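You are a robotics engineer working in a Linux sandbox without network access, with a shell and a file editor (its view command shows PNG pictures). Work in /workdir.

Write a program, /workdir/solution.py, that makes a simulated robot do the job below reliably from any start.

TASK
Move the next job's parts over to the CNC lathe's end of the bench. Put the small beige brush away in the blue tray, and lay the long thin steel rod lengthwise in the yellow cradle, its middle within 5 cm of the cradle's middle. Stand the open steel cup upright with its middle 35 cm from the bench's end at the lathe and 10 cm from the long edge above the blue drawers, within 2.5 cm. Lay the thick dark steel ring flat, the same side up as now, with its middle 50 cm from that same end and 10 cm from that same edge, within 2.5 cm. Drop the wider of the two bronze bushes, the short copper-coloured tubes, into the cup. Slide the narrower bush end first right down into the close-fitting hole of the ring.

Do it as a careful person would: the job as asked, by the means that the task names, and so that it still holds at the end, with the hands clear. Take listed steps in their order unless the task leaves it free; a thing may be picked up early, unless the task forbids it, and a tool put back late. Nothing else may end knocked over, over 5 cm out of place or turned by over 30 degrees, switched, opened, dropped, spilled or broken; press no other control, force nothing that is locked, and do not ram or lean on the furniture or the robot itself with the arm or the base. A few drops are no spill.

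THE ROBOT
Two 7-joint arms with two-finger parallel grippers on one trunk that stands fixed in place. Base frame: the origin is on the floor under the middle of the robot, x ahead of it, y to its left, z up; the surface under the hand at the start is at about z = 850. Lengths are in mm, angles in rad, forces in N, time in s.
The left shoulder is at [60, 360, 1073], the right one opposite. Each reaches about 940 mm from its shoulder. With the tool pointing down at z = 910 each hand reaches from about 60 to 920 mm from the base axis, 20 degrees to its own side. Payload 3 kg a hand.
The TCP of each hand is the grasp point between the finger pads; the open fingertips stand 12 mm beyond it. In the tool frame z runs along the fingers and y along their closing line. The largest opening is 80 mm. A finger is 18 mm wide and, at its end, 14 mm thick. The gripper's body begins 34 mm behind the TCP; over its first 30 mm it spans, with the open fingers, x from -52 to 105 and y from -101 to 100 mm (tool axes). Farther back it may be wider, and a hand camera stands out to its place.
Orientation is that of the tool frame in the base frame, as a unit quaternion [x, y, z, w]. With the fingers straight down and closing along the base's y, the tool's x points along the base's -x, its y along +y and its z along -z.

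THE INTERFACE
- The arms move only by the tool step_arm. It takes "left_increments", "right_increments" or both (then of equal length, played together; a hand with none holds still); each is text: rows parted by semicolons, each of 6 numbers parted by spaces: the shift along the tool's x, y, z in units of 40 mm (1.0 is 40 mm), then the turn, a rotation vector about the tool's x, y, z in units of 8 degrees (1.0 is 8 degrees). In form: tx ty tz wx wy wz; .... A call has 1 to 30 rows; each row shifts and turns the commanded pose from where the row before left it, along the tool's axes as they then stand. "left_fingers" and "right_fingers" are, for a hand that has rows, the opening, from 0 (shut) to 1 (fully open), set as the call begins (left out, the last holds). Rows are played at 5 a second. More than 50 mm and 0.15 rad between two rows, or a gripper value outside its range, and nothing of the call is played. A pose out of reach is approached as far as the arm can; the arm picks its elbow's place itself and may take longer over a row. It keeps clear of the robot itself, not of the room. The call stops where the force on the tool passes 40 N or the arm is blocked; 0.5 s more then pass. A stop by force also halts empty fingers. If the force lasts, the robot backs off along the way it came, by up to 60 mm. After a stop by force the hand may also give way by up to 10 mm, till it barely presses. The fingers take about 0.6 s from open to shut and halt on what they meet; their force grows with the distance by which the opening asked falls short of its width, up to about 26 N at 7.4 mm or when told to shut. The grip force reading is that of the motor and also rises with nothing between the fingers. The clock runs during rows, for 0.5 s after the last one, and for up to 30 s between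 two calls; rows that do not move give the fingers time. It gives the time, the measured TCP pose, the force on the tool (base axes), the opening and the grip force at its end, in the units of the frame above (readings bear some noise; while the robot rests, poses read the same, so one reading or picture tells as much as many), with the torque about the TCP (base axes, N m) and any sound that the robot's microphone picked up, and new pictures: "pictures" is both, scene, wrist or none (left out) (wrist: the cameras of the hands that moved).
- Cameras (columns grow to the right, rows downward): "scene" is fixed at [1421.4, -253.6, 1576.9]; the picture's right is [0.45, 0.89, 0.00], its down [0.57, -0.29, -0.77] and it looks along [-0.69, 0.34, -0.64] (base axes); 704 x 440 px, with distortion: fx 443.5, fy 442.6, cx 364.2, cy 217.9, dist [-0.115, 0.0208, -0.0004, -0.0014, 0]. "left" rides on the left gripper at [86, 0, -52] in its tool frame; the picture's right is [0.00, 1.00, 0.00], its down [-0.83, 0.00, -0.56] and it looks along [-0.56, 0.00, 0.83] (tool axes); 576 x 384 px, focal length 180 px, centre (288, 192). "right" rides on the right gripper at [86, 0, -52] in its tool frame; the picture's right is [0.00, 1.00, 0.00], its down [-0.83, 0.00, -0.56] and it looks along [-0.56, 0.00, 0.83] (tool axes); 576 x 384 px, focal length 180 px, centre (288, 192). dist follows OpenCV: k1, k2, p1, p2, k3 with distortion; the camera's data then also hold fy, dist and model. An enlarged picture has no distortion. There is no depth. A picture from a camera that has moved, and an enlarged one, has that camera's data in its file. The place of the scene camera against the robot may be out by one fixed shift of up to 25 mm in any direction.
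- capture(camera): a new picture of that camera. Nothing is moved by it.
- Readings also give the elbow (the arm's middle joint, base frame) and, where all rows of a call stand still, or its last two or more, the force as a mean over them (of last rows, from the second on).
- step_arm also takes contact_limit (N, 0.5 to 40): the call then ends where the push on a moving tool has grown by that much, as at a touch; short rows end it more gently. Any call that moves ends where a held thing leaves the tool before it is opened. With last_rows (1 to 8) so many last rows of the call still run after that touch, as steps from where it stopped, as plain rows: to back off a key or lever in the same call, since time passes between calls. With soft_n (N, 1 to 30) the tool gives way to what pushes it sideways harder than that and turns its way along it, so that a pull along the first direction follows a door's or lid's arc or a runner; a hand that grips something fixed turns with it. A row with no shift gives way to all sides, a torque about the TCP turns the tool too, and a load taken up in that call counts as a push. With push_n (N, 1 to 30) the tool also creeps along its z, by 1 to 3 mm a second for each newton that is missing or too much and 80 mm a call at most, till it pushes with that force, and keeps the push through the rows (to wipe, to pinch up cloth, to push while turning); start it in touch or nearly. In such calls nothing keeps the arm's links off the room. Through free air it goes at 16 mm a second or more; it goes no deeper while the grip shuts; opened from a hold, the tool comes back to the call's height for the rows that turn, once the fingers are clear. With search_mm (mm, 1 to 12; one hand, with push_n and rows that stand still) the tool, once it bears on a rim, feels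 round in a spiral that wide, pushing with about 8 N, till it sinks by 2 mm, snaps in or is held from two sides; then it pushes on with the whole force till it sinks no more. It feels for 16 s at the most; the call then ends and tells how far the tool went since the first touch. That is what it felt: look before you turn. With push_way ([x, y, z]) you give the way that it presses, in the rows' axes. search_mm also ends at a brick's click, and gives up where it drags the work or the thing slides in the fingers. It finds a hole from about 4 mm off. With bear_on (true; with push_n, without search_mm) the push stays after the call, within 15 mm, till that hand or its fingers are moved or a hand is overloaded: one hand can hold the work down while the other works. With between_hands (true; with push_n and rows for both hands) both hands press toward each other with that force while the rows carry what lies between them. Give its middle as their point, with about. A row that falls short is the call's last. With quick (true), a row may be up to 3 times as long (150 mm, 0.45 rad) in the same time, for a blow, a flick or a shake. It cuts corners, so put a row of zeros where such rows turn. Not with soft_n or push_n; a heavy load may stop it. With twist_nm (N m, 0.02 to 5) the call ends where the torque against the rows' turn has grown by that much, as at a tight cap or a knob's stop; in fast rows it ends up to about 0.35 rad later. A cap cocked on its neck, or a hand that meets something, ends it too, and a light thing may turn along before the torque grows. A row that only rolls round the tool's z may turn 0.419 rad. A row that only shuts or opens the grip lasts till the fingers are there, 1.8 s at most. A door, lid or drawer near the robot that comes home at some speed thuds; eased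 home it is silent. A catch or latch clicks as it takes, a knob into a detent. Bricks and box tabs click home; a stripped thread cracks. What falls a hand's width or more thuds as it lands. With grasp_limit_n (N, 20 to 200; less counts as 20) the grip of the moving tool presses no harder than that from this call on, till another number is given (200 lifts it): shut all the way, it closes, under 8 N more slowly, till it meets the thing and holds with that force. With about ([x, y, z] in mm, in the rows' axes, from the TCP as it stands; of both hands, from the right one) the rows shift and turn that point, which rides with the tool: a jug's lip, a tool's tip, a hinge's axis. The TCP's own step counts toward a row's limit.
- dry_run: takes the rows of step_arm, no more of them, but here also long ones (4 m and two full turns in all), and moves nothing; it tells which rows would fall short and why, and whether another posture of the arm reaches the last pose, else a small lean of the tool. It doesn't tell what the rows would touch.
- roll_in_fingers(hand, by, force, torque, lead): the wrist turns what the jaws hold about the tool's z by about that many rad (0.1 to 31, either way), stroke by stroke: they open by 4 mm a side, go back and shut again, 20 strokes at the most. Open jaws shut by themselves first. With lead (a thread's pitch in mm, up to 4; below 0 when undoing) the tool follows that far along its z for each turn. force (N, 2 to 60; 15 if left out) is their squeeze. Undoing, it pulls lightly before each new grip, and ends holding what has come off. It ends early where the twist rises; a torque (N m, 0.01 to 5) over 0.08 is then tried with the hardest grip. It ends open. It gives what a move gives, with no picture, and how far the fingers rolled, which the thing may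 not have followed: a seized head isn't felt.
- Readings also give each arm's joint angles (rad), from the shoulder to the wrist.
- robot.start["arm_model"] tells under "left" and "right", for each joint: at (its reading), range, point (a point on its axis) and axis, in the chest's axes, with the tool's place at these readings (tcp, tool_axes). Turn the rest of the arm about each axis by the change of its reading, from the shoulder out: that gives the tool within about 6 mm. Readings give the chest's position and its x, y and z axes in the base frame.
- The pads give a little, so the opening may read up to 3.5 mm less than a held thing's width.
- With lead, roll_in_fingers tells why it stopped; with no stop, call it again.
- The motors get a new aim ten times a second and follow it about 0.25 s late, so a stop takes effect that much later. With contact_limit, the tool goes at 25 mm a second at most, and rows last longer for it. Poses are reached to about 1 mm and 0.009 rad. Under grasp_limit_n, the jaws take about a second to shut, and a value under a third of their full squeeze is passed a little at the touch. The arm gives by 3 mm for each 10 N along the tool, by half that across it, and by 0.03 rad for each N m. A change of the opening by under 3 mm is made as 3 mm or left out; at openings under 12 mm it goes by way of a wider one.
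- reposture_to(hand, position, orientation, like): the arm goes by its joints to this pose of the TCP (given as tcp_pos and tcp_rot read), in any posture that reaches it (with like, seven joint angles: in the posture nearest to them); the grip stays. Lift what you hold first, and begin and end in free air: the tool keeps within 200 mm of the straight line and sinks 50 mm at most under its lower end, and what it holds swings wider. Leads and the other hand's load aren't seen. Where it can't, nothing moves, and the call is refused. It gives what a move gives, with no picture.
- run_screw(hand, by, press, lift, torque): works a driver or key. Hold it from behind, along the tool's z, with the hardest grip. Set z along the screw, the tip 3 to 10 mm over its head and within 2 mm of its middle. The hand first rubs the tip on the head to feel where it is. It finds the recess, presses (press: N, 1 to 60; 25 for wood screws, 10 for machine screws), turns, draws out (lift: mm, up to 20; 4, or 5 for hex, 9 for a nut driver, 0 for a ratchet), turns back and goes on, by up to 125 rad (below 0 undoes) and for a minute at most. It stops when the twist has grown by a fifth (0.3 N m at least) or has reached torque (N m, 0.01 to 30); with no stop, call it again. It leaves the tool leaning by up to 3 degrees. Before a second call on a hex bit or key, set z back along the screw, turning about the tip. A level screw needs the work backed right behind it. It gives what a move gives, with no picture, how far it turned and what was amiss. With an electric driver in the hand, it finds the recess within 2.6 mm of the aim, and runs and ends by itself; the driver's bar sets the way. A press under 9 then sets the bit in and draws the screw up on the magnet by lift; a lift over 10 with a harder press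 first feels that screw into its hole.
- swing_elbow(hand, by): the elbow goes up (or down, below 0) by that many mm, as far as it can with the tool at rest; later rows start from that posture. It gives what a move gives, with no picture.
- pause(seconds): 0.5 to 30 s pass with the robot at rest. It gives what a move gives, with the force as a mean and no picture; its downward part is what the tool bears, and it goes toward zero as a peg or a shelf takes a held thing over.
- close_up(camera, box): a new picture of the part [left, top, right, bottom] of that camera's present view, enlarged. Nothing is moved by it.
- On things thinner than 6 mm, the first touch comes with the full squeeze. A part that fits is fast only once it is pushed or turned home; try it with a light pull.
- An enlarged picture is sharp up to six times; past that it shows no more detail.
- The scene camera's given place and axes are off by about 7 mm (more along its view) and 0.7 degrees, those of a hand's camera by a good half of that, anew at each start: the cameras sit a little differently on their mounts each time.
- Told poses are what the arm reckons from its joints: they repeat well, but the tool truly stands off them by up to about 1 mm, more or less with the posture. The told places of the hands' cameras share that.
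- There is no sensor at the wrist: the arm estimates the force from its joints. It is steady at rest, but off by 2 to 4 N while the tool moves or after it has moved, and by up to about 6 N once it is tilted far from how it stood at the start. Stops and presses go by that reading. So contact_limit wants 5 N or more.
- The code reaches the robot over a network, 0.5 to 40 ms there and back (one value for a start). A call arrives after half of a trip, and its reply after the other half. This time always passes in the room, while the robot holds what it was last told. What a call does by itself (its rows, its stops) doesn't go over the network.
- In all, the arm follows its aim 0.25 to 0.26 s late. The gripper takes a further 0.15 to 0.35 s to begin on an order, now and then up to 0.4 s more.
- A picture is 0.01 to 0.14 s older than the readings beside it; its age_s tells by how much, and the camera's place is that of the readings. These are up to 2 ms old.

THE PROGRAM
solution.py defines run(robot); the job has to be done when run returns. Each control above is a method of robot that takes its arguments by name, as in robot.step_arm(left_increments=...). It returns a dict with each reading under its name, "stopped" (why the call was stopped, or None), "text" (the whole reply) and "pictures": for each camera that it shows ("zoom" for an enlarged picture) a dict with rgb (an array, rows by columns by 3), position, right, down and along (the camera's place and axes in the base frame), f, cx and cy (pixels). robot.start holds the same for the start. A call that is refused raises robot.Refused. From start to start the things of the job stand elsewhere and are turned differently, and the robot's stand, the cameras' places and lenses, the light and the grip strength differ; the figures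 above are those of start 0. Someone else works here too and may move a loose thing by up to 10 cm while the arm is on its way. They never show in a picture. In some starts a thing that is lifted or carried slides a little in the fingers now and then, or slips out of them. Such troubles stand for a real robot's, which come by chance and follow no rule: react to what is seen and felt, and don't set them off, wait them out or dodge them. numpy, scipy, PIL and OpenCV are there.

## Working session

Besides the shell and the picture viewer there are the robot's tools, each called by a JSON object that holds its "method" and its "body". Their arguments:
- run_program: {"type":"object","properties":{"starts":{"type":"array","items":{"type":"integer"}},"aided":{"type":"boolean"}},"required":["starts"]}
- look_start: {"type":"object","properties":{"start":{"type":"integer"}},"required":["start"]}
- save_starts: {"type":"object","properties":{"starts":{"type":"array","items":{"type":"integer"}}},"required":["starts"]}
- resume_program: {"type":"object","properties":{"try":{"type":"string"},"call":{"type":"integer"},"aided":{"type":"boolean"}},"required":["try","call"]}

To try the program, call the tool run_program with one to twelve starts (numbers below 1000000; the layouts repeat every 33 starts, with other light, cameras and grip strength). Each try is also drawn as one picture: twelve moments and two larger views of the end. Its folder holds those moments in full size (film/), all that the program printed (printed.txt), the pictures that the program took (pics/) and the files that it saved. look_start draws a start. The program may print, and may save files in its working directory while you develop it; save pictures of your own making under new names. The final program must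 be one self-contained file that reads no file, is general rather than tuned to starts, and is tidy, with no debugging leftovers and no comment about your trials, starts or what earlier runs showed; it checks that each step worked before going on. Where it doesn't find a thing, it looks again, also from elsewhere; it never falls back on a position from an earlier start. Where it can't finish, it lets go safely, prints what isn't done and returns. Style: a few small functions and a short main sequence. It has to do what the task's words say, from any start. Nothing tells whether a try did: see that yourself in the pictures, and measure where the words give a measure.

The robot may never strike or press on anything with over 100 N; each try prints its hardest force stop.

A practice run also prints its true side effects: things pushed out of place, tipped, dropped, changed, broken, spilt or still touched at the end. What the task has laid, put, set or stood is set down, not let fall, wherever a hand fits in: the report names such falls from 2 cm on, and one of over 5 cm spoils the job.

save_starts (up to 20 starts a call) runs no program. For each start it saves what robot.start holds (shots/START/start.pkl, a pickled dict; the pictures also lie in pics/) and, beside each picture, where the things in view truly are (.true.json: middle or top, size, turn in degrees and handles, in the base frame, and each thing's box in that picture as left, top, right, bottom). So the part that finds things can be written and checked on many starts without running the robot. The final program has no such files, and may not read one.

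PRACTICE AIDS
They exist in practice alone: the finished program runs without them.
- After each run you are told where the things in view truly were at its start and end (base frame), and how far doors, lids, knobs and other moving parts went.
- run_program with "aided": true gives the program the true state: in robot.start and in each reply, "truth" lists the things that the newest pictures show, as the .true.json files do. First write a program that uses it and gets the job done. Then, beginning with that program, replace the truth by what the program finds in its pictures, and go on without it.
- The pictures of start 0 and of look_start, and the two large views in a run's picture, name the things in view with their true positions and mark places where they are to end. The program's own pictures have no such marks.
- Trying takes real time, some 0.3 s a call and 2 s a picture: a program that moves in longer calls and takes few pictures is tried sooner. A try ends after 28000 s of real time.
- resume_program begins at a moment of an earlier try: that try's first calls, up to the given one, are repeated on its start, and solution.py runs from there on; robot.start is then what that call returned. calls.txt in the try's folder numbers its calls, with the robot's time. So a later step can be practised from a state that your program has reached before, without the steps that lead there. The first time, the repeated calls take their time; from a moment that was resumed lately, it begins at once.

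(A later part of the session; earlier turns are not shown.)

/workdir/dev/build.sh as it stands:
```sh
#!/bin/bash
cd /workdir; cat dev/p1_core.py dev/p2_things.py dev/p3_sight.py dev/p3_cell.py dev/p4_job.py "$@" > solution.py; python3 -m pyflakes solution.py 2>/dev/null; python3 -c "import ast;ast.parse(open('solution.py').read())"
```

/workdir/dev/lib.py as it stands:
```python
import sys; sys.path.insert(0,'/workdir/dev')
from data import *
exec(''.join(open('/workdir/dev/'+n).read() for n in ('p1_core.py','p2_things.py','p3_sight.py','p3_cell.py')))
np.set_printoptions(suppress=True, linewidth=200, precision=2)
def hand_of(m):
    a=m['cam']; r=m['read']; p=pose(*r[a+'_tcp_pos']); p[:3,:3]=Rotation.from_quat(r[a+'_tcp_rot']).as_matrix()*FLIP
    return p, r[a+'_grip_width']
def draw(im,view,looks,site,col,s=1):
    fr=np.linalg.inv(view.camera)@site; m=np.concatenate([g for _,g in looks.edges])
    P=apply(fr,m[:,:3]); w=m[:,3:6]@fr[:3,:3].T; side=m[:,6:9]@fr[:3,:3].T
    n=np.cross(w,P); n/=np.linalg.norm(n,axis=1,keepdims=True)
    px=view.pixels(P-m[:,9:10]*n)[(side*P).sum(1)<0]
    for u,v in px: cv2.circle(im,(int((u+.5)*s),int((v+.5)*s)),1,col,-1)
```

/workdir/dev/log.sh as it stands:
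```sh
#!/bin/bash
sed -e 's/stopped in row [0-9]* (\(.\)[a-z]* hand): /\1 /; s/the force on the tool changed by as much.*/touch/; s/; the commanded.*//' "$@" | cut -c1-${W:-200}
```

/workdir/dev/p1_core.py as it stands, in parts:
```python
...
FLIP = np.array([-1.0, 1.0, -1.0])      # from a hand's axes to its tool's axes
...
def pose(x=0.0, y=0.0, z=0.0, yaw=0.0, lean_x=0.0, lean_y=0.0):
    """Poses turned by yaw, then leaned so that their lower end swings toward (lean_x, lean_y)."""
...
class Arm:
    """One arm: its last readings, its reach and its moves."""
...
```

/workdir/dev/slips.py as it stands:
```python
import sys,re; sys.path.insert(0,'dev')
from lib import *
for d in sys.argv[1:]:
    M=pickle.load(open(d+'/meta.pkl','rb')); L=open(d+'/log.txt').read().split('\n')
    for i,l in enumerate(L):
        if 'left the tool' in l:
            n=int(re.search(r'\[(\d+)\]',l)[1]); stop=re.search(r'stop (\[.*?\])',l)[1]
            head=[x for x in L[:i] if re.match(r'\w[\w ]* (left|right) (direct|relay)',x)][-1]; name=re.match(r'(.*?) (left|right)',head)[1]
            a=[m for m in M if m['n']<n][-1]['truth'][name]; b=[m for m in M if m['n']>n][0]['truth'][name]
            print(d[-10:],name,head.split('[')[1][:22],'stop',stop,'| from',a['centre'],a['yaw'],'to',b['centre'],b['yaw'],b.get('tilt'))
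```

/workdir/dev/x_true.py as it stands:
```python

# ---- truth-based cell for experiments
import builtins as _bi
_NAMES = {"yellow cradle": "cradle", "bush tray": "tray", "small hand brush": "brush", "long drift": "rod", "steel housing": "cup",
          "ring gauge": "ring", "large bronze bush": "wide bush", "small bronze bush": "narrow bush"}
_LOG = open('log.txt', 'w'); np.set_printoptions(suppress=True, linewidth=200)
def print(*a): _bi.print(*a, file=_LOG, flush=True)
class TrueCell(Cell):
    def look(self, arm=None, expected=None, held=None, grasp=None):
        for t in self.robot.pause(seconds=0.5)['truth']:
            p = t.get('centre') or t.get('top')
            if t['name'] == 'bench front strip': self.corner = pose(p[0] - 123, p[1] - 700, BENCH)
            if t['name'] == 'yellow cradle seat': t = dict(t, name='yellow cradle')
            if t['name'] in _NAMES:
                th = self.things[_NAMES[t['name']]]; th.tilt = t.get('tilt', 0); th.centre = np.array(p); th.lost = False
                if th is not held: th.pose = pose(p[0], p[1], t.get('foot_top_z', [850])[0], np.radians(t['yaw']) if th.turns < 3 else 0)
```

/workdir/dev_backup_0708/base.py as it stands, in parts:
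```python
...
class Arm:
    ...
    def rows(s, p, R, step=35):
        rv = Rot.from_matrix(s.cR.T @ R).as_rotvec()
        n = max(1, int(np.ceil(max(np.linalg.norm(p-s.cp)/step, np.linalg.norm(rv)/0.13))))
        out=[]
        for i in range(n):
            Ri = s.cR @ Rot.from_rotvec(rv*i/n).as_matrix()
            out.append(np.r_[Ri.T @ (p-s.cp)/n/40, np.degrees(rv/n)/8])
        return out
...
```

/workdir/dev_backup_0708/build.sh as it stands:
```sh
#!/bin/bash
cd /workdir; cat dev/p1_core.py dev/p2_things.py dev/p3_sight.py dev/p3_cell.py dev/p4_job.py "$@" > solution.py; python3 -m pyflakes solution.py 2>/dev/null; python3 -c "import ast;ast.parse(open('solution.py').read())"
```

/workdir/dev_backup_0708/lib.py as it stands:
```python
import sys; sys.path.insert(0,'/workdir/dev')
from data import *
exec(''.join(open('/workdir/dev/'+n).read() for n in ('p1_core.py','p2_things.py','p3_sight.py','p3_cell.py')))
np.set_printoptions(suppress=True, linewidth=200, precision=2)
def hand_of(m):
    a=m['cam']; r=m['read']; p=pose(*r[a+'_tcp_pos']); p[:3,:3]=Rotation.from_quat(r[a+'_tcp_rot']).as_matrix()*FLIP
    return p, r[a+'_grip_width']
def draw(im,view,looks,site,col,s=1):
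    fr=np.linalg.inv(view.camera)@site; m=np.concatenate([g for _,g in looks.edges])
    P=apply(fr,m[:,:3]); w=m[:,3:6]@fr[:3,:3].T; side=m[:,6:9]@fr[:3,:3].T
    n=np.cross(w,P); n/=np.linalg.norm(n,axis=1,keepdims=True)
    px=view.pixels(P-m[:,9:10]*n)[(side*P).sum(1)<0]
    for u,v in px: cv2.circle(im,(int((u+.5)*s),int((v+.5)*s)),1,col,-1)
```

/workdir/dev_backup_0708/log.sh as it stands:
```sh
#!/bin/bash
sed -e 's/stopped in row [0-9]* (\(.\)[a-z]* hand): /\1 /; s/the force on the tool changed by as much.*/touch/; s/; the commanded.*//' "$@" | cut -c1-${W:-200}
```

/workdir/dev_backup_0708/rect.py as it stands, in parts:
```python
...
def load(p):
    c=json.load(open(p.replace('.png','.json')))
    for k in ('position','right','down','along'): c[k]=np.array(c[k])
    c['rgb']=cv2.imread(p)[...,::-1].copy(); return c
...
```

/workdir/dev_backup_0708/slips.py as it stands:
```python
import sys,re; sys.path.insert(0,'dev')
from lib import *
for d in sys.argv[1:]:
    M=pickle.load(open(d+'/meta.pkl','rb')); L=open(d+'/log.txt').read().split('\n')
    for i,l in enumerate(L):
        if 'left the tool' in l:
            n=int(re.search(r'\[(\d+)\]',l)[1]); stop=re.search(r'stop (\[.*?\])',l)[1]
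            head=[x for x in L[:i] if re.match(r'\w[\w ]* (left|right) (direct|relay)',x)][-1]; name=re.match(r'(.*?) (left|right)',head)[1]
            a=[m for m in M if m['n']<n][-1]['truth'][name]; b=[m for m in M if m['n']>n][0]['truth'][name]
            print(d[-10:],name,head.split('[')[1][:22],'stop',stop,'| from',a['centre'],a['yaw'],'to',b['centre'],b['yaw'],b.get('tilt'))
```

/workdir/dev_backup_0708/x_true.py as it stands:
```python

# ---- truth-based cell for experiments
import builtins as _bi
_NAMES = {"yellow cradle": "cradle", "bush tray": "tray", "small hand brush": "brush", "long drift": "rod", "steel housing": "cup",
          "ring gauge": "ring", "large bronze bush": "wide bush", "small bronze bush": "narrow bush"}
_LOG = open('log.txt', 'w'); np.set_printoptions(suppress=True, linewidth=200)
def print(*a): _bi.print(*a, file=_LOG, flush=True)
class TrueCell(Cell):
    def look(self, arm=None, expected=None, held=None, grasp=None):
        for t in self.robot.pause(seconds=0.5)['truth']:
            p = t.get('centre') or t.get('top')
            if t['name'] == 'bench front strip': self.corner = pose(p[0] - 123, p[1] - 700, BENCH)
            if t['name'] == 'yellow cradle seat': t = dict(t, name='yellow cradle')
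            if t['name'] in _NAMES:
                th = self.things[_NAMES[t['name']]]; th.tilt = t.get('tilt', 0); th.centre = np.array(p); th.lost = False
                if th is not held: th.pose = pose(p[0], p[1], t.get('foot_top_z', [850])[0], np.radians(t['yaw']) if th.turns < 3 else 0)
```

{"method": "run_program", "body": {"starts": [75,76,78,80,73,74,99,100], "aided": true}}

```text
start 75: the program ran to its end; ended at 1343 s after 640 calls; force stops 0; side effects: none; picture: runs/019_start75/film.png
truly, at the start (base frame, mm): small hand brush middle [790.0, -200.0, 877.0], turned 0.0 degrees; bush tray top [957.0, 199.0, 854.0], turned -106.0 degrees; long drift middle [592.0, 391.0, 858.0], turned 119.0 degrees; yellow cradle seat top [790.0, -200.0, 877.0], turned -90.0 degrees; steel housing middle [565.0, -93.0, 880.0], turned 168.0 degrees; bench front strip top [645.0, 100.0, 850.0], turned -90.0 degrees; ring gauge middle [684.0, 49.0, 862.0], turned -163.0 degrees; large bronze bush middle [699.0, 214.0, 867.0], turned 97.0 degrees; small bronze bush middle [603.0, 188.0, 867.0], turned 50.0 degrees; ring gauge bore top [684.0, 49.0, 850.0], turned -163.0 degrees; work light switch middle [610.0, -607.0, 1208.0], turned to 30.0 degrees (shut -30.0, open 30.0); lathe emergency stop middle [440.0, -595.0, 1205.0], slid to 0.0 (shut 0.0, open 7.0); turret index button middle [600.0, -612.0, 1078.0], slid to -0.0 (shut 0.0, open 4.0); spindle jog button middle [500.0, -612.0, 1078.0], slid to -0.0 (shut 0.0, open 4.0); yellow cradle middle [790.0, -200.0, 881.0], turned -90.0 degrees; chuck button middle [700.0, -612.0, 1078.0], slid to -0.0 (shut 0.0, open 4.0)
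truly, at the end (base frame, mm): small hand brush middle [958.0, 190.0, 871.0], turned 170.0 degrees; bush tray top [957.0, 199.0, 854.0], turned -106.0 degrees; long drift middle [790.0, -192.0, 868.0], turned 90.0 degrees; yellow cradle seat top [790.0, -200.0, 877.0], turned -90.0 degrees; steel housing middle [622.0, -245.0, 880.0], turned 152.0 degrees; bench front strip top [645.0, 100.0, 850.0], turned -90.0 degrees; ring gauge middle [621.0, -96.0, 862.0], turned 167.0 degrees; large bronze bush middle [641.0, -98.0, 892.0], turned 82.0 degrees; small bronze bush middle [652.0, 20.0, 867.0], turned 10.0 degrees; ring gauge bore top [621.0, -96.0, 850.0], turned 167.0 degrees; lube button middle [400.0, -612.0, 1078.0], slid to -0.0 (shut 0.0, open 4.0); lathe emergency stop middle [440.0, -595.0, 1205.0], slid to 0.0 (shut 0.0, open 7.0); spindle jog button middle [500.0, -612.0, 1078.0], slid to -0.0 (shut 0.0, open 4.0); turret index button middle [600.0, -612.0, 1078.0], slid to -0.0 (shut 0.0, open 4.0); work light switch middle [610.0, -607.0, 1208.0], turned to 30.0 degrees (shut -30.0, open 30.0); chuck button middle [700.0, -612.0, 1078.0], slid to -0.0 (shut 0.0, open 4.0)
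truly, parts that move: work light switch turns from -30 (shut) to 30 (open) degrees: 30 at the start, 30 to 30 on the way, 30 at the end; lathe emergency stop slides from 0 (shut) to 7 (open) mm: 0 at the start, 0 to 0 on the way, 0 at the end; turret index button slides from 0 (shut) to 4 (open) mm: -0 at the start, -0 to -0 on the way, -0 at the end; spindle jog button slides from 0 (shut) to 4 (open) mm: -0 at the start, -0 to -0 on the way, -0 at the end; chuck button slides from 0 (shut) to 4 (open) mm: -0 at the start, -0 to -0 on the way, -0 at the end; left bench drawer slides from 0 (shut) to 400 (open) mm: 0 at the start, 0 to 0 on the way, 0 at the end; kitchen scale tare button slides from 0 (shut) to 2 (open) mm: -0 at the start, -0 to -0 on the way, -0 at the end; right bench drawer slides from 0 (shut) to 400 (open) mm: 0 at the start, 0 to 0 on the way, 0 at the end
Trying again, as the brush was lost on the way.
Trying again, as the rod was lost on the way.
Trying again, as the cup was lost on the way.
Trying again, as the ring's face is not felt.
Trying again, as the ring is not where it was.
Trying again, as the ring is not where it was.
Trying again, as the ring is not where it was.
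Trying again, as the ring is not where it was.
Trying again, as the ring is not where it was.
Trying again, as the ring is not where it was.
Trying again, as the ring is not where it was.
Trying again, as the ring is not where it was.
Trying again, as the narrow bush was lost on the way.
Trying again, as the narrow bush was lost on the way.
Trying again, as the ring is not where it was.
Trying again, as the ring is not where it was.
Trying again, as the ring is not where it was.
Trying again, as the narrow bush was lost on the way.
Trying again, as the narrow bush was lost on the way.
Trying again, as the ring is not where it was.
Trying again, as the ring is not where it was.
Trying again, as the ring is not where it was.
Trying again, as the narrow bush was lost on the way.
Trying again, as the ring is not where it was.
Trying again, as the ring is not where it was.
Trying again, as the ring is not where it was.
Trying again, as the ring is not where it was.
Not done: no hand can bring the wide bush to its place
Not done: the narrow bush does not get to its place

start 76: the program ran to its end; ended at 577 s after 257 calls; force stops 0; side effects: none; picture: runs/019_start76/film.png
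truly, at the start (base frame, mm): small hand brush middle [790.0, -250.0, 877.0], turned 0.0 degrees; bush tray top [929.0, 226.0, 854.0], turned -157.0 degrees; long drift middle [714.0, 410.0, 858.0], turned -153.0 degrees; yellow cradle seat top [790.0, -250.0, 877.0], turned -90.0 degrees; steel housing middle [634.0, -132.0, 880.0], turned -130.0 degrees; bench front strip top [645.0, 50.0, 850.0], turned -90.0 degrees; ring gauge middle [583.0, 78.0, 862.0], turned 98.0 degrees; large bronze bush middle [635.0, 156.0, 867.0], turned 5.0 degrees; small bronze bush middle [579.0, 151.0, 867.0], turned 0.0 degrees; ring gauge bore top [583.0, 78.0, 850.0], turned 98.0 degrees; yellow cradle middle [790.0, -250.0, 881.0], turned -90.0 degrees; kitchen scale tare button middle [804.0, 545.0, 869.0], slid to -0.0 (shut 0.0, open 2.0); left bench drawer middle [697.0, 367.0, 734.0], slid to 0.0 (shut 0.0, open 400.0); blue bush tray middle [929.0, 226.0, 865.0], turned -157.0 degrees; work light switch middle [610.0, -657.0, 1208.0], turned to 30.0 degrees (shut -30.0, open 30.0)
truly, at the end (base frame, mm): small hand brush middle [920.0, 212.0, 871.0], turned 179.0 degrees; bush tray top [929.0, 226.0, 854.0], turned -157.0 degrees; long drift middle [789.0, -256.0, 868.0], turned -90.0 degrees; yellow cradle seat top [790.0, -250.0, 877.0], turned -90.0 degrees; steel housing middle [621.0, -298.0, 880.0], turned -144.0 degrees; bench front strip top [645.0, 50.0, 850.0], turned -90.0 degrees; ring gauge middle [618.0, -152.0, 862.0], turned 67.0 degrees; large bronze bush middle [621.0, -300.0, 875.0], turned -55.0 degrees; small bronze bush middle [618.0, -152.0, 867.0], turned -45.0 degrees; ring gauge bore top [618.0, -152.0, 850.0], turned 67.0 degrees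; lathe emergency stop middle [440.0, -645.0, 1205.0], slid to 0.0 (shut 0.0, open 7.0); lube button middle [400.0, -662.0, 1078.0], slid to -0.0 (shut 0.0, open 4.0); spindle jog button middle [500.0, -662.0, 1078.0], slid to -0.0 (shut 0.0, open 4.0); turret index button middle [600.0, -662.0, 1078.0], slid to -0.0 (shut 0.0, open 4.0); work light switch middle [610.0, -657.0, 1208.0], turned to 30.0 degrees (shut -30.0, open 30.0)
truly, parts that move: kitchen scale tare button slides from 0 (shut) to 2 (open) mm: -0 at the start, -0 to -0 on the way, -0 at the end; left bench drawer slides from 0 (shut) to 400 (open) mm: 0 at the start, 0 to 0 on the way, 0 at the end; work light switch turns from -30 (shut) to 30 (open) degrees: 30 at the start, 30 to 30 on the way, 30 at the end; lathe emergency stop slides from 0 (shut) to 7 (open) mm: 0 at the start, 0 to 0 on the way, 0 at the end; lube button slides from 0 (shut) to 4 (open) mm: -0 at the start, -0 to -0 on the way, -0 at the end; spindle jog button slides from 0 (shut) to 4 (open) mm: -0 at the start, -0 to -0 on the way, -0 at the end; turret index button slides from 0 (shut) to 4 (open) mm: -0 at the start, -0 to -0 on the way, -0 at the end; right bench drawer slides from 0 (shut) to 400 (open) mm: 0 at the start, 0 to 0 on the way, 0 at the end
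Trying again, as the rod was lost on the way.
Trying again, as the rod was lost on the way.
Trying again, as the ring was lost on the way.
Trying again, as the wide bush was lost on the way.
Trying again, as the narrow bush was lost on the way.
Trying again, as the narrow bush was lost on the way.

start 78: the program ran to its end; ended at 479 s after 202 calls; force stops 0; side effects: none; picture: runs/019_start78/film.png
truly, at the start (base frame, mm): small hand brush middle [790.0, -200.0, 877.0], turned 0.0 degrees; bush tray top [852.0, 121.0, 854.0], turned 101.0 degrees; long drift middle [761.0, 392.0, 858.0], turned 40.0 degrees; yellow cradle seat top [790.0, -200.0, 877.0], turned -90.0 degrees; steel housing middle [609.0, -104.0, 880.0], turned -171.0 degrees; bench front strip top [645.0, 100.0, 850.0], turned -90.0 degrees; ring gauge middle [700.0, 40.0, 862.0], turned -90.0 degrees; large bronze bush middle [601.0, 345.0, 867.0], turned 38.0 degrees; small bronze bush middle [550.0, 151.0, 867.0], turned 72.0 degrees; ring gauge bore top [700.0, 40.0, 850.0], turned -90.0 degrees; lathe emergency stop middle [440.0, -595.0, 1205.0], slid to 0.0 (shut 0.0, open 7.0)
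truly, at the end (base frame, mm): small hand brush middle [848.0, 137.0, 871.0], turned -43.0 degrees; bush tray top [852.0, 121.0, 854.0], turned 101.0 degrees; long drift middle [791.0, -192.0, 868.0], turned 90.0 degrees; yellow cradle seat top [790.0, -200.0, 877.0], turned -90.0 degrees; steel housing middle [620.0, -250.0, 880.0], turned 175.0 degrees; bench front strip top [645.0, 100.0, 850.0], turned -90.0 degrees; ring gauge middle [618.0, -94.0, 862.0], turned -104.0 degrees; large bronze bush middle [620.0, -249.0, 875.0], turned -7.0 degrees; small bronze bush middle [618.0, -94.0, 867.0], turned 58.0 degrees; ring gauge bore top [618.0, -94.0, 850.0], turned -104.0 degrees; lube button middle [400.0, -612.0, 1078.0], slid to -0.0 (shut 0.0, open 4.0); lathe emergency stop middle [440.0, -595.0, 1205.0], slid to 0.0 (shut 0.0, open 7.0); spindle jog button middle [500.0, -612.0, 1078.0], slid to -0.0 (shut 0.0, open 4.0); turret index button middle [600.0, -612.0, 1078.0], slid to -0.0 (shut 0.0, open 4.0); work light switch middle [610.0, -607.0, 1208.0], turned to 30.0 degrees (shut -30.0, open 30.0); chuck button middle [700.0, -612.0, 1078.0], slid to -0.0 (shut 0.0, open 4.0)
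truly, parts that move: lathe emergency stop slides from 0 (shut) to 7 (open) mm: 0 at the start, 0 to 0 on the way, 0 at the end; lube button slides from 0 (shut) to 4 (open) mm: -0 at the start, -0 to -0 on the way, -0 at the end; spindle jog button slides from 0 (shut) to 4 (open) mm: -0 at the start, -0 to -0 on the way, -0 at the end; turret index button slides from 0 (shut) to 4 (open) mm: -0 at the start, -0 to -0 on the way, -0 at the end; work light switch turns from -30 (shut) to 30 (open) degrees: 30 at the start, 30 to 30 on the way, 30 at the end; chuck button slides from 0 (shut) to 4 (open) mm: -0 at the start, -0 to -0 on the way, -0 at the end; kitchen scale tare button slides from 0 (shut) to 2 (open) mm: -0 at the start, -0 to -0 on the way, -0 at the end; left bench drawer slides from 0 (shut) to 400 (open) mm: 0 at the start, 0 to 0 on the way, 0 at the end
Trying again, as the cup was lost on the way.

start 80: the program ran to its end; ended at 454 s after 190 calls; force stops 0; side effects: none; picture: runs/019_start80/film.png
truly, at the start (base frame, mm): small hand brush middle [790.0, -250.0, 877.0], turned 0.0 degrees; bush tray top [902.0, 271.0, 854.0], turned 54.0 degrees; long drift middle [579.0, 362.0, 858.0], turned 124.0 degrees; yellow cradle seat top [790.0, -250.0, 877.0], turned -90.0 degrees; steel housing middle [703.0, 153.0, 880.0], turned 176.0 degrees; bench front strip top [645.0, 50.0, 850.0], turned -90.0 degrees; ring gauge middle [624.0, -182.0, 862.0], turned -164.0 degrees; large bronze bush middle [688.0, -29.0, 867.0], turned 157.0 degrees; small bronze bush middle [567.0, 70.0, 867.0], turned -62.0 degrees; ring gauge bore top [624.0, -182.0, 850.0], turned -164.0 degrees; work light switch middle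 [610.0, -657.0, 1208.0], turned to 30.0 degrees (shut -30.0, open 30.0); lathe emergency stop middle [440.0, -645.0, 1205.0], slid to 0.0 (shut 0.0, open 7.0); speed dial middle [750.0, -657.0, 1208.0], turned to 0.0 degrees (shut -50.0, open 50.0); turret index button middle [600.0, -662.0, 1078.0], slid to -0.0 (shut 0.0, open 4.0); chuck button middle [700.0, -662.0, 1078.0], slid to -0.0 (shut 0.0, open 4.0); spindle jog button middle [500.0, -662.0, 1078.0], slid to -0.0 (shut 0.0, open 4.0)
truly, at the end (base frame, mm): small hand brush middle [904.0, 272.0, 871.0], turned 18.0 degrees; bush tray top [902.0, 271.0, 854.0], turned 54.0 degrees; long drift middle [790.0, -242.0, 868.0], turned 90.0 degrees; yellow cradle seat top [790.0, -250.0, 877.0], turned -90.0 degrees; steel housing middle [620.0, -301.0, 880.0], turned 132.0 degrees; bench front strip top [645.0, 50.0, 850.0], turned -90.0 degrees; ring gauge middle [617.0, -154.0, 862.0], turned -180.0 degrees; large bronze bush middle [620.0, -302.0, 875.0], turned -176.0 degrees; small bronze bush middle [617.0, -154.0, 867.0], turned -81.0 degrees; ring gauge bore top [617.0, -154.0, 850.0], turned -180.0 degrees; lathe emergency stop middle [440.0, -645.0, 1205.0], slid to 0.0 (shut 0.0, open 7.0); lube button middle [400.0, -662.0, 1078.0], slid to -0.0 (shut 0.0, open 4.0); spindle jog button middle [500.0, -662.0, 1078.0], slid to -0.0 (shut 0.0, open 4.0); turret index button middle [600.0, -662.0, 1078.0], slid to -0.0 (shut 0.0, open 4.0); work light switch middle [610.0, -657.0, 1208.0], turned to 30.0 degrees (shut -30.0, open 30.0)
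truly, parts that move: work light switch turns from -30 (shut) to 30 (open) degrees: 30 at the start, 30 to 30 on the way, 30 at the end; lathe emergency stop slides from 0 (shut) to 7 (open) mm: 0 at the start, 0 to 0 on the way, 0 at the end; speed dial turns from -50 (shut) to 50 (open) degrees: 0 at the start, 0 to 0 on the way, 0 at the end; turret index button slides from 0 (shut) to 4 (open) mm: -0 at the start, -0 to -0 on the way, -0 at the end; chuck button slides from 0 (shut) to 4 (open) mm: -0 at the start, -0 to -0 on the way, -0 at the end; spindle jog button slides from 0 (shut) to 4 (open) mm: -0 at the start, -0 to -0 on the way, -0 at the end; lube button slides from 0 (shut) to 4 (open) mm: -0 at the start, -0 to -0 on the way, -0 at the end; kitchen scale tare button slides from 0 (shut) to 2 (open) mm: -0 at the start, -0 to -0 on the way, -0 at the end

start 73: the program ran to its end; ended at 418 s after 170 calls; force stops 0; side effects: none; picture: runs/019_start73/film.png
truly, at the start (base frame, mm): small hand brush middle [790.0, -200.0, 877.0], turned 0.0 degrees; bush tray top [927.0, 325.0, 854.0], turned 16.0 degrees; long drift middle [557.0, 264.0, 858.0], turned 87.0 degrees; yellow cradle seat top [790.0, -200.0, 877.0], turned -90.0 degrees; steel housing middle [580.0, -16.0, 880.0], turned 124.0 degrees; bench front strip top [645.0, 100.0, 850.0], turned -90.0 degrees; ring gauge middle [700.0, 40.0, 862.0], turned -90.0 degrees; large bronze bush middle [638.0, 180.0, 867.0], turned -31.0 degrees; small bronze bush middle [616.0, 75.0, 867.0], turned -146.0 degrees; ring gauge bore top [700.0, 40.0, 850.0], turned -90.0 degrees; lathe emergency stop middle [440.0, -595.0, 1205.0], slid to 0.0 (shut 0.0, open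 7.0); yellow cradle middle [790.0, -200.0, 881.0], turned -90.0 degrees; work light switch middle [610.0, -607.0, 1208.0], turned to 30.0 degrees (shut -30.0, open 30.0)
truly, at the end (base frame, mm): small hand brush middle [926.0, 317.0, 871.0], turned -176.0 degrees; bush tray top [927.0, 325.0, 854.0], turned 16.0 degrees; long drift middle [790.0, -195.0, 868.0], turned 90.0 degrees; yellow cradle seat top [790.0, -200.0, 877.0], turned -90.0 degrees; steel housing middle [621.0, -250.0, 880.0], turned 109.0 degrees; bench front strip top [645.0, 100.0, 850.0], turned -90.0 degrees; ring gauge middle [616.0, -105.0, 862.0], turned -91.0 degrees; large bronze bush middle [620.0, -251.0, 875.0], turned -57.0 degrees; small bronze bush middle [616.0, -105.0, 867.0], turned -161.0 degrees; ring gauge bore top [616.0, -105.0, 850.0], turned -91.0 degrees; lube button middle [400.0, -612.0, 1078.0], slid to -0.0 (shut 0.0, open 4.0); lathe emergency stop middle [440.0, -595.0, 1205.0], slid to 0.0 (shut 0.0, open 7.0); spindle jog button middle [500.0, -612.0, 1078.0], slid to -0.0 (shut 0.0, open 4.0); turret index button middle [600.0, -612.0, 1078.0], slid to -0.0 (shut 0.0, open 4.0); work light switch middle [610.0, -607.0, 1208.0], turned to 30.0 degrees (shut -30.0, open 30.0); chuck button middle [700.0, -612.0, 1078.0], slid to -0.0 (shut 0.0, open 4.0)
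truly, parts that move: lathe emergency stop slides from 0 (shut) to 7 (open) mm: 0 at the start, 0 to 0 on the way, 0 at the end; work light switch turns from -30 (shut) to 30 (open) degrees: 30 at the start, 30 to 30 on the way, 30 at the end; lube button slides from 0 (shut) to 4 (open) mm: -0 at the start, -0 to -0 on the way, -0 at the end; spindle jog button slides from 0 (shut) to 4 (open) mm: -0 at the start, -0 to -0 on the way, -0 at the end; turret index button slides from 0 (shut) to 4 (open) mm: -0 at the start, -0 to -0 on the way, -0 at the end; chuck button slides from 0 (shut) to 4 (open) mm: -0 at the start, -0 to -0 on the way, -0 at the end; kitchen scale tare button slides from 0 (shut) to 2 (open) mm: -0 at the start, -0 to -0 on the way, -0 at the end; left bench drawer slides from 0 (shut) to 400 (open) mm: 0 at the start, 0 to 0 on the way, 0 at the end

start 74: the program ran to its end; ended at 421 s after 171 calls; force stops 0; side effects: none; picture: runs/019_start74/film.png
truly, at the start (base frame, mm): small hand brush middle [790.0, -200.0, 877.0], turned 0.0 degrees; bush tray top [938.0, 281.0, 854.0], turned 145.0 degrees; long drift middle [560.0, 266.0, 858.0], turned 112.0 degrees; yellow cradle seat top [790.0, -200.0, 877.0], turned -90.0 degrees; steel housing middle [577.0, -24.0, 880.0], turned -165.0 degrees; bench front strip top [645.0, 100.0, 850.0], turned -90.0 degrees; ring gauge middle [765.0, 119.0, 862.0], turned -108.0 degrees; large bronze bush middle [683.0, 330.0, 867.0], turned -131.0 degrees; small bronze bush middle [655.0, 231.0, 867.0], turned 174.0 degrees; ring gauge bore top [765.0, 119.0, 850.0], turned -108.0 degrees; work light switch middle [610.0, -607.0, 1208.0], turned to 30.0 degrees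 (shut -30.0, open 30.0); speed dial middle [750.0, -607.0, 1208.0], turned to 0.0 degrees (shut -50.0, open 50.0); lathe emergency stop middle [440.0, -595.0, 1205.0], slid to 0.0 (shut 0.0, open 7.0); turret index button middle [600.0, -612.0, 1078.0], slid to -0.0 (shut 0.0, open 4.0); yellow cradle middle [790.0, -200.0, 881.0], turned -90.0 degrees; chuck button middle [700.0, -612.0, 1078.0], slid to -0.0 (shut 0.0, open 4.0)
truly, at the end (base frame, mm): small hand brush middle [930.0, 295.0, 871.0], turned 169.0 degrees; bush tray top [938.0, 281.0, 854.0], turned 145.0 degrees; long drift middle [790.0, -193.0, 868.0], turned 90.0 degrees; yellow cradle seat top [790.0, -200.0, 877.0], turned -90.0 degrees; steel housing middle [619.0, -250.0, 880.0], turned -180.0 degrees; bench front strip top [645.0, 100.0, 850.0], turned -90.0 degrees; ring gauge middle [616.0, -103.0, 862.0], turned -108.0 degrees; large bronze bush middle [619.0, -250.0, 875.0], turned -176.0 degrees; small bronze bush middle [617.0, -103.0, 867.0], turned 144.0 degrees; ring gauge bore top [616.0, -103.0, 850.0], turned -108.0 degrees; lube button middle [400.0, -612.0, 1078.0], slid to -0.0 (shut 0.0, open 4.0); lathe emergency stop middle [440.0, -595.0, 1205.0], slid to 0.0 (shut 0.0, open 7.0); spindle jog button middle [500.0, -612.0, 1078.0], slid to -0.0 (shut 0.0, open 4.0); turret index button middle [600.0, -612.0, 1078.0], slid to -0.0 (shut 0.0, open 4.0); work light switch middle [610.0, -607.0, 1208.0], turned to 30.0 degrees (shut -30.0, open 30.0); chuck button middle [700.0, -612.0, 1078.0], slid to -0.0 (shut 0.0, open 4.0)
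truly, parts that move: work light switch turns from -30 (shut) to 30 (open) degrees: 30 at the start, 30 to 30 on the way, 30 at the end; speed dial turns from -50 (shut) to 50 (open) degrees: 0 at the start, 0 to 0 on the way, 0 at the end; lathe emergency stop slides from 0 (shut) to 7 (open) mm: 0 at the start, 0 to 0 on the way, 0 at the end; turret index button slides from 0 (shut) to 4 (open) mm: -0 at the start, -0 to -0 on the way, -0 at the end; chuck button slides from 0 (shut) to 4 (open) mm: -0 at the start, -0 to -0 on the way, -0 at the end; lube button slides from 0 (shut) to 4 (open) mm: -0 at the start, -0 to -0 on the way, -0 at the end; left bench drawer slides from 0 (shut) to 400 (open) mm: 0 at the start, 0 to 0 on the way, 0 at the end; kitchen scale tare button slides from 0 (shut) to 2 (open) mm: -0 at the start, -0 to -0 on the way, -0 at the end

start 99: the program ran to its end; ended at 474 s after 195 calls; force stops 0; side effects: none; picture: runs/019_start99/film.png
truly, at the start (base frame, mm): small hand brush middle [840.0, -150.0, 877.0], turned 0.0 degrees; bush tray top [949.0, 218.0, 854.0], turned 126.0 degrees; long drift middle [796.0, 498.0, 858.0], turned 8.0 degrees; yellow cradle seat top [840.0, -150.0, 877.0], turned -90.0 degrees; steel housing middle [621.0, 160.0, 880.0], turned -159.0 degrees; bench front strip top [695.0, 150.0, 850.0], turned -90.0 degrees; ring gauge middle [750.0, 90.0, 862.0], turned -90.0 degrees; large bronze bush middle [707.0, 175.0, 867.0], turned -16.0 degrees; small bronze bush middle [687.0, 367.0, 867.0], turned -169.0 degrees; ring gauge bore top [750.0, 90.0, 850.0], turned -90.0 degrees; lathe emergency stop middle [490.0, -545.0, 1205.0], slid to 0.0 (shut 0.0, open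 7.0); work light switch middle [660.0, -557.0, 1208.0], turned to 30.0 degrees (shut -30.0, open 30.0); spindle jog button middle [550.0, -562.0, 1078.0], slid to -0.0 (shut 0.0, open 4.0); turret index button middle [650.0, -562.0, 1078.0], slid to -0.0 (shut 0.0, open 4.0); lube button middle [450.0, -562.0, 1078.0], slid to -0.0 (shut 0.0, open 4.0); main switch middle [490.0, -559.0, 1408.0], turned to 45.0 degrees (shut -45.0, open 45.0)
truly, at the end (base frame, mm): small hand brush middle [939.0, 233.0, 871.0], turned -6.0 degrees; bush tray top [949.0, 218.0, 854.0], turned 126.0 degrees; long drift middle [843.0, -139.0, 868.0], turned 90.0 degrees; yellow cradle seat top [840.0, -150.0, 877.0], turned -90.0 degrees; steel housing middle [672.0, -196.0, 880.0], turned 171.0 degrees; bench front strip top [695.0, 150.0, 850.0], turned -90.0 degrees; ring gauge middle [675.0, -40.0, 862.0], turned -90.0 degrees; large bronze bush middle [672.0, -195.0, 875.0], turned -45.0 degrees; small bronze bush middle [675.0, -40.0, 867.0], turned 162.0 degrees; ring gauge bore top [675.0, -40.0, 850.0], turned -90.0 degrees; lube button middle [450.0, -562.0, 1078.0], slid to -0.0 (shut 0.0, open 4.0); lathe emergency stop middle [490.0, -545.0, 1205.0], slid to 0.0 (shut 0.0, open 7.0); spindle jog button middle [550.0, -562.0, 1078.0], slid to -0.0 (shut 0.0, open 4.0); turret index button middle [650.0, -562.0, 1078.0], slid to -0.0 (shut 0.0, open 4.0); main switch middle [490.0, -559.0, 1408.0], turned to 45.0 degrees (shut -45.0, open 45.0); work light switch middle [660.0, -557.0, 1208.0], turned to 30.0 degrees (shut -30.0, open 30.0)
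truly, parts that move: lathe emergency stop slides from 0 (shut) to 7 (open) mm: 0 at the start, 0 to 0 on the way, 0 at the end; work light switch turns from -30 (shut) to 30 (open) degrees: 30 at the start, 30 to 30 on the way, 30 at the end; spindle jog button slides from 0 (shut) to 4 (open) mm: -0 at the start, -0 to -0 on the way, -0 at the end; turret index button slides from 0 (shut) to 4 (open) mm: -0 at the start, -0 to -0 on the way, -0 at the end; lube button slides from 0 (shut) to 4 (open) mm: -0 at the start, -0 to -0 on the way, -0 at the end; main switch turns from -45 (shut) to 45 (open) degrees: 45 at the start, 45 to 45 on the way, 45 at the end; left bench drawer slides from 0 (shut) to 400 (open) mm: 0 at the start, 0 to 0 on the way, 0 at the end; right bench drawer slides from 0 (shut) to 400 (open) mm: 0 at the start, 0 to 0 on the way, 0 at the end
Trying again, as the brush was lost on the way.
Trying again, as the ring was lost on the way.

start 100: the program ran to its end; ended at 435 s after 189 calls; force stops 0; side effects: none; picture: runs/019_start100/film.png
truly, at the start (base frame, mm): small hand brush middle [790.0, -250.0, 877.0], turned 0.0 degrees; bush tray top [847.0, 39.0, 854.0], turned -169.0 degrees; long drift middle [680.0, 359.0, 858.0], turned 120.0 degrees; yellow cradle seat top [790.0, -250.0, 877.0], turned -90.0 degrees; steel housing middle [593.0, -34.0, 880.0], turned 121.0 degrees; bench front strip top [645.0, 50.0, 850.0], turned -90.0 degrees; ring gauge middle [593.0, -174.0, 862.0], turned 34.0 degrees; large bronze bush middle [598.0, 181.0, 867.0], turned 81.0 degrees; small bronze bush middle [580.0, 110.0, 867.0], turned -90.0 degrees; ring gauge bore top [593.0, -174.0, 850.0],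 turned 34.0 degrees; blue bush tray middle [847.0, 39.0, 865.0], turned -169.0 degrees; yellow cradle middle [790.0, -250.0, 881.0], turned -90.0 degrees; right bench drawer middle [697.0, -267.0, 734.0], slid to 0.0 (shut 0.0, open 400.0)
truly, at the end (base frame, mm): small hand brush middle [830.0, 37.0, 871.0], turned 23.0 degrees; bush tray top [847.0, 39.0, 854.0], turned -169.0 degrees; long drift middle [790.0, -244.0, 868.0], turned 90.0 degrees; yellow cradle seat top [790.0, -250.0, 877.0], turned -90.0 degrees; steel housing middle [620.0, -299.0, 880.0], turned 91.0 degrees; bench front strip top [645.0, 50.0, 850.0], turned -90.0 degrees; ring gauge middle [616.0, -152.0, 862.0], turned 20.0 degrees; large bronze bush middle [619.0, -298.0, 875.0], turned 36.0 degrees; small bronze bush middle [616.0, -152.0, 867.0], turned -107.0 degrees; ring gauge bore top [616.0, -152.0, 850.0], turned 20.0 degrees; lube button middle [400.0, -662.0, 1078.0], slid to -0.0 (shut 0.0, open 4.0); lathe emergency stop middle [440.0, -645.0, 1205.0], slid to 0.0 (shut 0.0, open 7.0); spindle jog button middle [500.0, -662.0, 1078.0], slid to -0.0 (shut 0.0, open 4.0); turret index button middle [600.0, -662.0, 1078.0], slid to -0.0 (shut 0.0, open 4.0)
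truly, parts that move: right bench drawer slides from 0 (shut) to 400 (open) mm: 0 at the start, 0 to 0 on the way, 0 at the end; lathe emergency stop slides from 0 (shut) to 7 (open) mm: 0 at the start, 0 to 0 on the way, 0 at the end; lube button slides from 0 (shut) to 4 (open) mm: -0 at the start, -0 to -0 on the way, -0 at the end; spindle jog button slides from 0 (shut) to 4 (open) mm: -0 at the start, -0 to -0 on the way, -0 at the end; turret index button slides from 0 (shut) to 4 (open) mm: -0 at the start, -0 to -0 on the way, -0 at the end; kitchen scale tare button slides from 0 (shut) to 2 (open) mm: -0 at the start, -0 to -0 on the way, -0 at the end; left bench drawer slides from 0 (shut) to 400 (open) mm: 0 at the start, 0 to 0 on the way, 0 at the end; chuck button slides from 0 (shut) to 4 (open) mm: -0 at the start, -0 to -0 on the way, -0 at the end
Trying again, as the rod was lost on the way.
```

```bash
cd /workdir && python3 dev/slips.py runs/019_* | cut -c8-160; grep -h "slide\|press" runs/019_*/log.txt | tr -d '\n' | sed 's/   slide/|/g'; echo; grep -A26 -m1 "^wide" runs/019_start75/log.txt | W=170 dev/log.sh
```

```text
100 rod 650.43 420.81 864.     stop [647.6, 405.9, 927.0] | from [634.0, 446.0, 957.0] 120.0 to [634.0, 442.0, 858.0] 120.0 0
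t75 brush  785.69 -192.95  888.5 stop [590.1, 63.0, 903.4] | from [790.0, -200.0, 877.0] 0.0 to [595.0, 48.0, 867.0] 94.0 0
t75 rod 583.49  58.96 864.     stop [582.4, 59.4, 945.0] | from [569.0, 83.0, 858.0] 120.0 to [580.0, 90.0, 858.0] 122.0 60
t75 cup 564.74 -92.38 890.5    stop [564.6, -92.4, 930.9] | from [565.0, -93.0, 880.0] 168.0 to [564.0, -93.0, 880.0] 167.0 0
t75 narrow bush 651.79  19.96 880.     stop [651.3, 19.6, 904.8] | from [652.0, 20.0, 867.0] 42.0 to [652.0, 20.0, 867.0] 42.0 0
t75 narrow bush 651.79  19.96 880.     stop [651.5, 19.9, 905.9] | from [652.0, 20.0, 867.0] 42.0 to [652.0, 20.0, 867.0] 42.0 0
t75 narrow bush 651.48  19.67 880.     stop [621.3, 0.1, 904.6] | from [652.0, 20.0, 867.0] 42.0 to [639.0, 8.0, 867.0] 33.0 0
t75 narrow bush 652.05  20.42 880.     stop [651.6, 20.0, 904.6] | from [606.0, -55.0, 928.0] 0.0 to [651.0, 18.0, 867.0] 40.0 0
t75 narrow bush 651.94  19.01 880.     stop [595.4, -22.9, 926.2] | from [653.0, 19.0, 867.0] 41.0 to [611.0, -5.0, 867.0] 12.0 0
t75 narrow bush 610.63  -4.8  880.     stop [597.6, -7.9, 909.3] | from [611.0, -5.0, 867.0] 12.0 to [609.0, -5.0, 867.0] 4.0 0
t75 narrow bush 650.47  20.27 880.     stop [650.0, 20.3, 904.9] | from [651.0, 20.0, 867.0] 20.0 to [650.0, 18.0, 867.0] 15.0 0
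t76 rod 740.49 422.6  864.     stop [740.8, 422.3, 906.3] | from [714.0, 410.0, 858.0] -153.0 to [715.0, 409.0, 858.0] -153.0 0
t76 rod 742.34 421.68 864.     stop [742.3, 421.8, 937.0] | from [715.0, 409.0, 858.0] -153.0 to [716.0, 408.0, 858.0] -153.0 0
t76 ring 560.17  90.54 869.5    stop [560.3, 90.9, 928.4] | from [583.0, 78.0, 862.0] 98.0 to [569.0, 82.0, 862.0] 97.0 0
t76 wide bush 634.61 153.62 880.5    stop [635.1, 44.8, 905.9] | from [635.0, 156.0, 867.0] 5.0 to [638.0, 73.0, 867.0] -25.0 0
t76 narrow bush 579.22 149.45 880.     stop [618.2, -38.6, 905.6] | from [579.0, 151.0, 867.0] 0.0 to [619.0, -10.0, 867.0] -26.0 0
t76 narrow bush 619.77 -10.62 880.     stop [619.5, -11.1, 904.9] | from [619.0, -10.0, 867.0] -26.0 to [619.0, -9.0, 867.0] -30.0 0
t78 cup  608.81 -103.49  890.5 stop [609.9, -103.6, 931.1] | from [609.0, -104.0, 880.0] -171.0 to [609.0, -104.0, 880.0] -170.0 0
t99 brush  823.48 -144.41  888.4 stop [651.5, -73.3, 904.9] | from [840.0, -150.0, 877.0] 0.0 to [689.0, -83.0, 867.0] 5.0 0
t99 ring 736.72  68.22 869.5    stop [736.1, 66.8, 896.2] | from [750.0, 90.0, 862.0] -90.0 to [750.0, 89.0, 862.0] -89.0 0
| face -0.6 depth 15.1 side -1   press 0.0| face 0.2 depth 14.8 side -1   press 0.5| face -0.3 depth 15.6 side -1   press -0.4| face -0.9 depth 15.3 side -1   press -0.2| face 0.4 depth 15.2 side 1   press -0.1| face -0.5 depth 7.4 side -1   press 0.0| face 0.5 depth 14.6 side 1   press 0.4
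wide bush left direct [697.93 213.27 880.36  -0.52   0.24  -0.14] [-0.96  0.   30.36  0.    0.28 -0.  ]
    [166] look l WIDE 0.81 [-0.7  0.7  0. ]
    [168] look l WIDE 0.78 [-0.5 -0.2  0. ]
    [176] look l CUP 0.51 [ 0.2 -0.8  0. ] | HELD [ 0.2  0.1 -0.1] tilt 1 w 39.7
    [178] look l CUP 0.52 [-0.5  0.2  0. ] | HELD [0.1 0.1 0.5] tilt 1 w 39.7
    [180] look l CUP 0.5 [-0.3 -1.3  0. ] | HELD [-0.1  0.1  0.1] tilt 1 w 39.7
    [182] look l CUP 0.51 [ 0.  -1.1  0. ] | HELD [-0.2  0.1  0.1] tilt 1 w 39.7
    [188] look l WIDE None [  0.3   0.1 -25. ]
    [192] look r wide None [  0.3   0.1 -25. ]
    [194] look r wide 0.43 [  9.7   3.6 -25. ]
narrow bush left direct [603.64 187.82 880.    -0.26  -0.    -0.  ] [ 0.  0. 30.  0. -0. -0.]
    [197] look l wide None [  9.7   3.6 -25. ] | NARR 0.81 [-0.1 -0.2  0. ]
    [199] look l wide None [  9.7   3.6 -25. ] | NARR 0.82 [-0.4  0.4  0. ]
    [206] look l RING 0.68 [-0.5 -1.1  0. ] | wide None [  9.7   3.6 -25. ] | HELD [ 0.3 -0.3  0.6] tilt 0 w 31.3
    [208] look l RING 0.68 [ 0.1 -1.2  0. ] | wide None [  9.7   3.6 -25. ] | HELD [-0.3  0.1  0.2] tilt 0 w 31.3
    [210] look l RING 0.69 [ 0.5 -1.   0. ] | wide None [  9.7   3.6 -25. ] | HELD [0.2 0.  0.4] tilt 0 w 31.3
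    [212] look l RING 0.67 [ 0.8 -1.   0. ] | wide None [  9.7   3.6 -25. ] | HELD [0.4 0.1 0.7] tilt 1 w 31.3
Trying again, as the ring's face is not felt.
    [218] look l wide None [  9.7   3.6 -25. ] | HELD [-0.1  0.2  1. ] tilt 0 w 31.3
      [220] stop [651.6, 19.8, 879.2] [0.8, 2.7, 2.1] 31.3 l touch
      [221] stop [651.6, 19.8, 879.2] [1.2, 2.7, 2.1] 31.1 l touch
   set down gap -0.8
    [225] look l wide None [  9.7   3.6 -25. ] | NARR 0.78 [-0.4  0.1  0. ]
narrow bush left direct [651.6   19.9  880.    -0.52  -0.    -0.  ] [ 0.  0. 30.  0. -0. -0.]
    [227] look l wide None [  9.7   3.6 -25. ] | NARR 0.79 [-0.7  0.4  0. ]
    [229] look l wide None [  9.7   3.6 -25. ] | NARR 0.77 [-0.1  0.1  0. ]
    [235] look l RING None [-0.7 -1.   0. ] | wide None [  9.7   3.6 -25. ] | HELD [-0.2  0.2  0.1] tilt 0 w 31.1
```

```bash
cd /workdir && python3 - <<'E'
import pickle
for m in pickle.load(open('runs/019_start75/meta.pkl','rb')):
    if 160<=m['n']<=212: print(m['n'],m['read']['left_tcp_pos'],m['read']['left_tcp_rot'],m['read']['right_tcp_pos'])
E
cat > dev/x_probe.py <<'E'

def run(robot):
    arm = Arm(robot, 'left'); rows = np.tile([0, 0, 0, 0, 0, 0.], (5, 1)); rows[:, :3] = np.array([0, -20, 0]) @ arm.pose[:3, :3] * FLIP / 40
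    r = robot.step_arm(left_increments=";".join(" ".join(f"{v:.5f}" for v in row) for row in rows), pictures='scene'); print(r['text'][:1300])
E
dev/build.sh dev/x_true.py dev/x_probe.py
```

```text
163 [338.6, 358.5, 1130.2] [0.0, 1.0, 0.002, 0.0] [608.1, -72.0, 979.6]
166 [697.9, 213.2, 979.2] [0.257, 0.956, -0.038, 0.133] [339.6, -359.1, 1131.0]
168 [697.3, 214.3, 925.3] [0.257, 0.956, -0.035, 0.136] [339.5, -359.0, 1131.1]
176 [639.1, -97.2, 930.9] [0.372, 0.917, -0.056, 0.13] [339.7, -359.0, 1131.0]
178 [639.3, -97.4, 930.4] [0.368, 0.919, -0.056, 0.129] [339.6, -359.1, 1131.0]
180 [639.4, -97.4, 930.8] [0.368, 0.919, -0.056, 0.129] [339.7, -359.0, 1131.0]
182 [639.4, -97.4, 930.8] [0.368, 0.919, -0.056, 0.13] [339.7, -359.0, 1131.0]
188 [641.7, -95.4, 975.8] [0.364, 0.92, -0.055, 0.131] [339.6, -359.0, 1131.0]
192 [340.1, 360.7, 1129.0] [-0.001, 1.0, 0.001, 0.003] [640.7, -97.0, 1009.0]
194 [340.2, 360.6, 1129.0] [-0.001, 1.0, 0.001, 0.003] [641.0, -98.0, 1040.2]
197 [603.2, 187.1, 979.3] [0.132, 0.991, -0.001, -0.002] [339.2, -359.5, 1128.4]
199 [603.2, 187.4, 925.1] [0.132, 0.991, -0.001, -0.001] [339.3, -359.5, 1128.3]
206 [621.9, -46.6, 939.9] [0.37, 0.929, 0.001, 0.003] [339.4, -359.4, 1128.3]
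208 [623.1, -46.2, 940.3] [0.366, 0.931, -0.003, 0.002] [339.3, -359.5, 1128.3]
210 [622.8, -47.8, 940.1] [0.366, 0.931, -0.003, 0.003] [339.3, -359.4, 1128.4]
212 [623.6, -47.7, 939.8] [0.363, 0.932, -0.004, 0.005] [339.3, -359.5, 1128.3]
```

{"method": "resume_program", "body": {"try": "019_start75", "call": 176}}

```text
start 75: the program ran to its end; ended at 407 s after 1 calls; force stops 0; side effects: bush is still touched; picture: runs/020_start75/film.png
truly, at the start (base frame, mm): small hand brush middle [790.0, -200.0, 877.0], turned 0.0 degrees; bush tray top [957.0, 199.0, 854.0], turned -106.0 degrees; long drift middle [592.0, 391.0, 858.0], turned 119.0 degrees; yellow cradle seat top [790.0, -200.0, 877.0], turned -90.0 degrees; steel housing middle [565.0, -93.0, 880.0], turned 168.0 degrees; bench front strip top [645.0, 100.0, 850.0], turned -90.0 degrees; ring gauge middle [684.0, 49.0, 862.0], turned -163.0 degrees; large bronze bush middle [699.0, 214.0, 867.0], turned 97.0 degrees; small bronze bush middle [603.0, 188.0, 867.0], turned 50.0 degrees; ring gauge bore top [684.0, 49.0, 850.0], turned -163.0 degrees; work light switch middle [610.0, -607.0, 1208.0], turned to 30.0 degrees (shut -30.0, open 30.0); lathe emergency stop middle [440.0, -595.0, 1205.0], slid to 0.0 (shut 0.0, open 7.0); turret index button middle [600.0, -612.0, 1078.0], slid to -0.0 (shut 0.0, open 4.0); spindle jog button middle [500.0, -612.0, 1078.0], slid to -0.0 (shut 0.0, open 4.0); yellow cradle middle [790.0, -200.0, 881.0], turned -90.0 degrees; chuck button middle [700.0, -612.0, 1078.0], slid to -0.0 (shut 0.0, open 4.0)
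truly, at the end (base frame, mm): small hand brush middle [958.0, 190.0, 871.0], turned 170.0 degrees; bush tray top [957.0, 199.0, 854.0], turned -106.0 degrees; long drift middle [790.0, -192.0, 868.0], turned 90.0 degrees; yellow cradle seat top [790.0, -200.0, 877.0], turned -90.0 degrees; steel housing middle [622.0, -245.0, 880.0], turned 152.0 degrees; bench front strip top [645.0, 100.0, 850.0], turned -90.0 degrees; ring gauge middle [621.0, -96.0, 862.0], turned 167.0 degrees; large bronze bush middle [640.0, -98.0, 918.0], turned 82.0 degrees; small bronze bush middle [603.0, 188.0, 867.0], turned 50.0 degrees; ring gauge bore top [621.0, -96.0, 850.0], turned 167.0 degrees; yellow cradle middle [790.0, -200.0, 881.0], turned -90.0 degrees; right bench drawer middle [697.0, -217.0, 734.0], slid to 0.0 (shut 0.0, open 400.0); lube button middle [400.0, -612.0, 1078.0], slid to -0.0 (shut 0.0, open 4.0); lathe emergency stop middle [440.0, -595.0, 1205.0], slid to 0.0 (shut 0.0, open 7.0); spindle jog button middle [500.0, -612.0, 1078.0], slid to -0.0 (shut 0.0, open 4.0); turret index button middle [600.0, -612.0, 1078.0], slid to -0.0 (shut 0.0, open 4.0)
truly, parts that move: work light switch turns from -30 (shut) to 30 (open) degrees: 30 at the start, 30 to 30 on the way, 30 at the end; lathe emergency stop slides from 0 (shut) to 7 (open) mm: 0 at the start, 0 to 0 on the way, 0 at the end; turret index button slides from 0 (shut) to 4 (open) mm: -0 at the start, -0 to -0 on the way, -0 at the end; spindle jog button slides from 0 (shut) to 4 (open) mm: -0 at the start, -0 to -0 on the way, -0 at the end; chuck button slides from 0 (shut) to 4 (open) mm: -0 at the start, -0 to -0 on the way, -0 at the end; left bench drawer slides from 0 (shut) to 400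 (open) mm: 0 at the start, 0 to 0 on the way, 0 at the end; right bench drawer slides from 0 (shut) to 400 (open) mm: 0 at the start, 0 to 0 on the way, 0 at the end; cycle stop button slides from 0 (shut) to 4 (open) mm: -0 at the start, -0 to -0 on the way, -0 at the end
```

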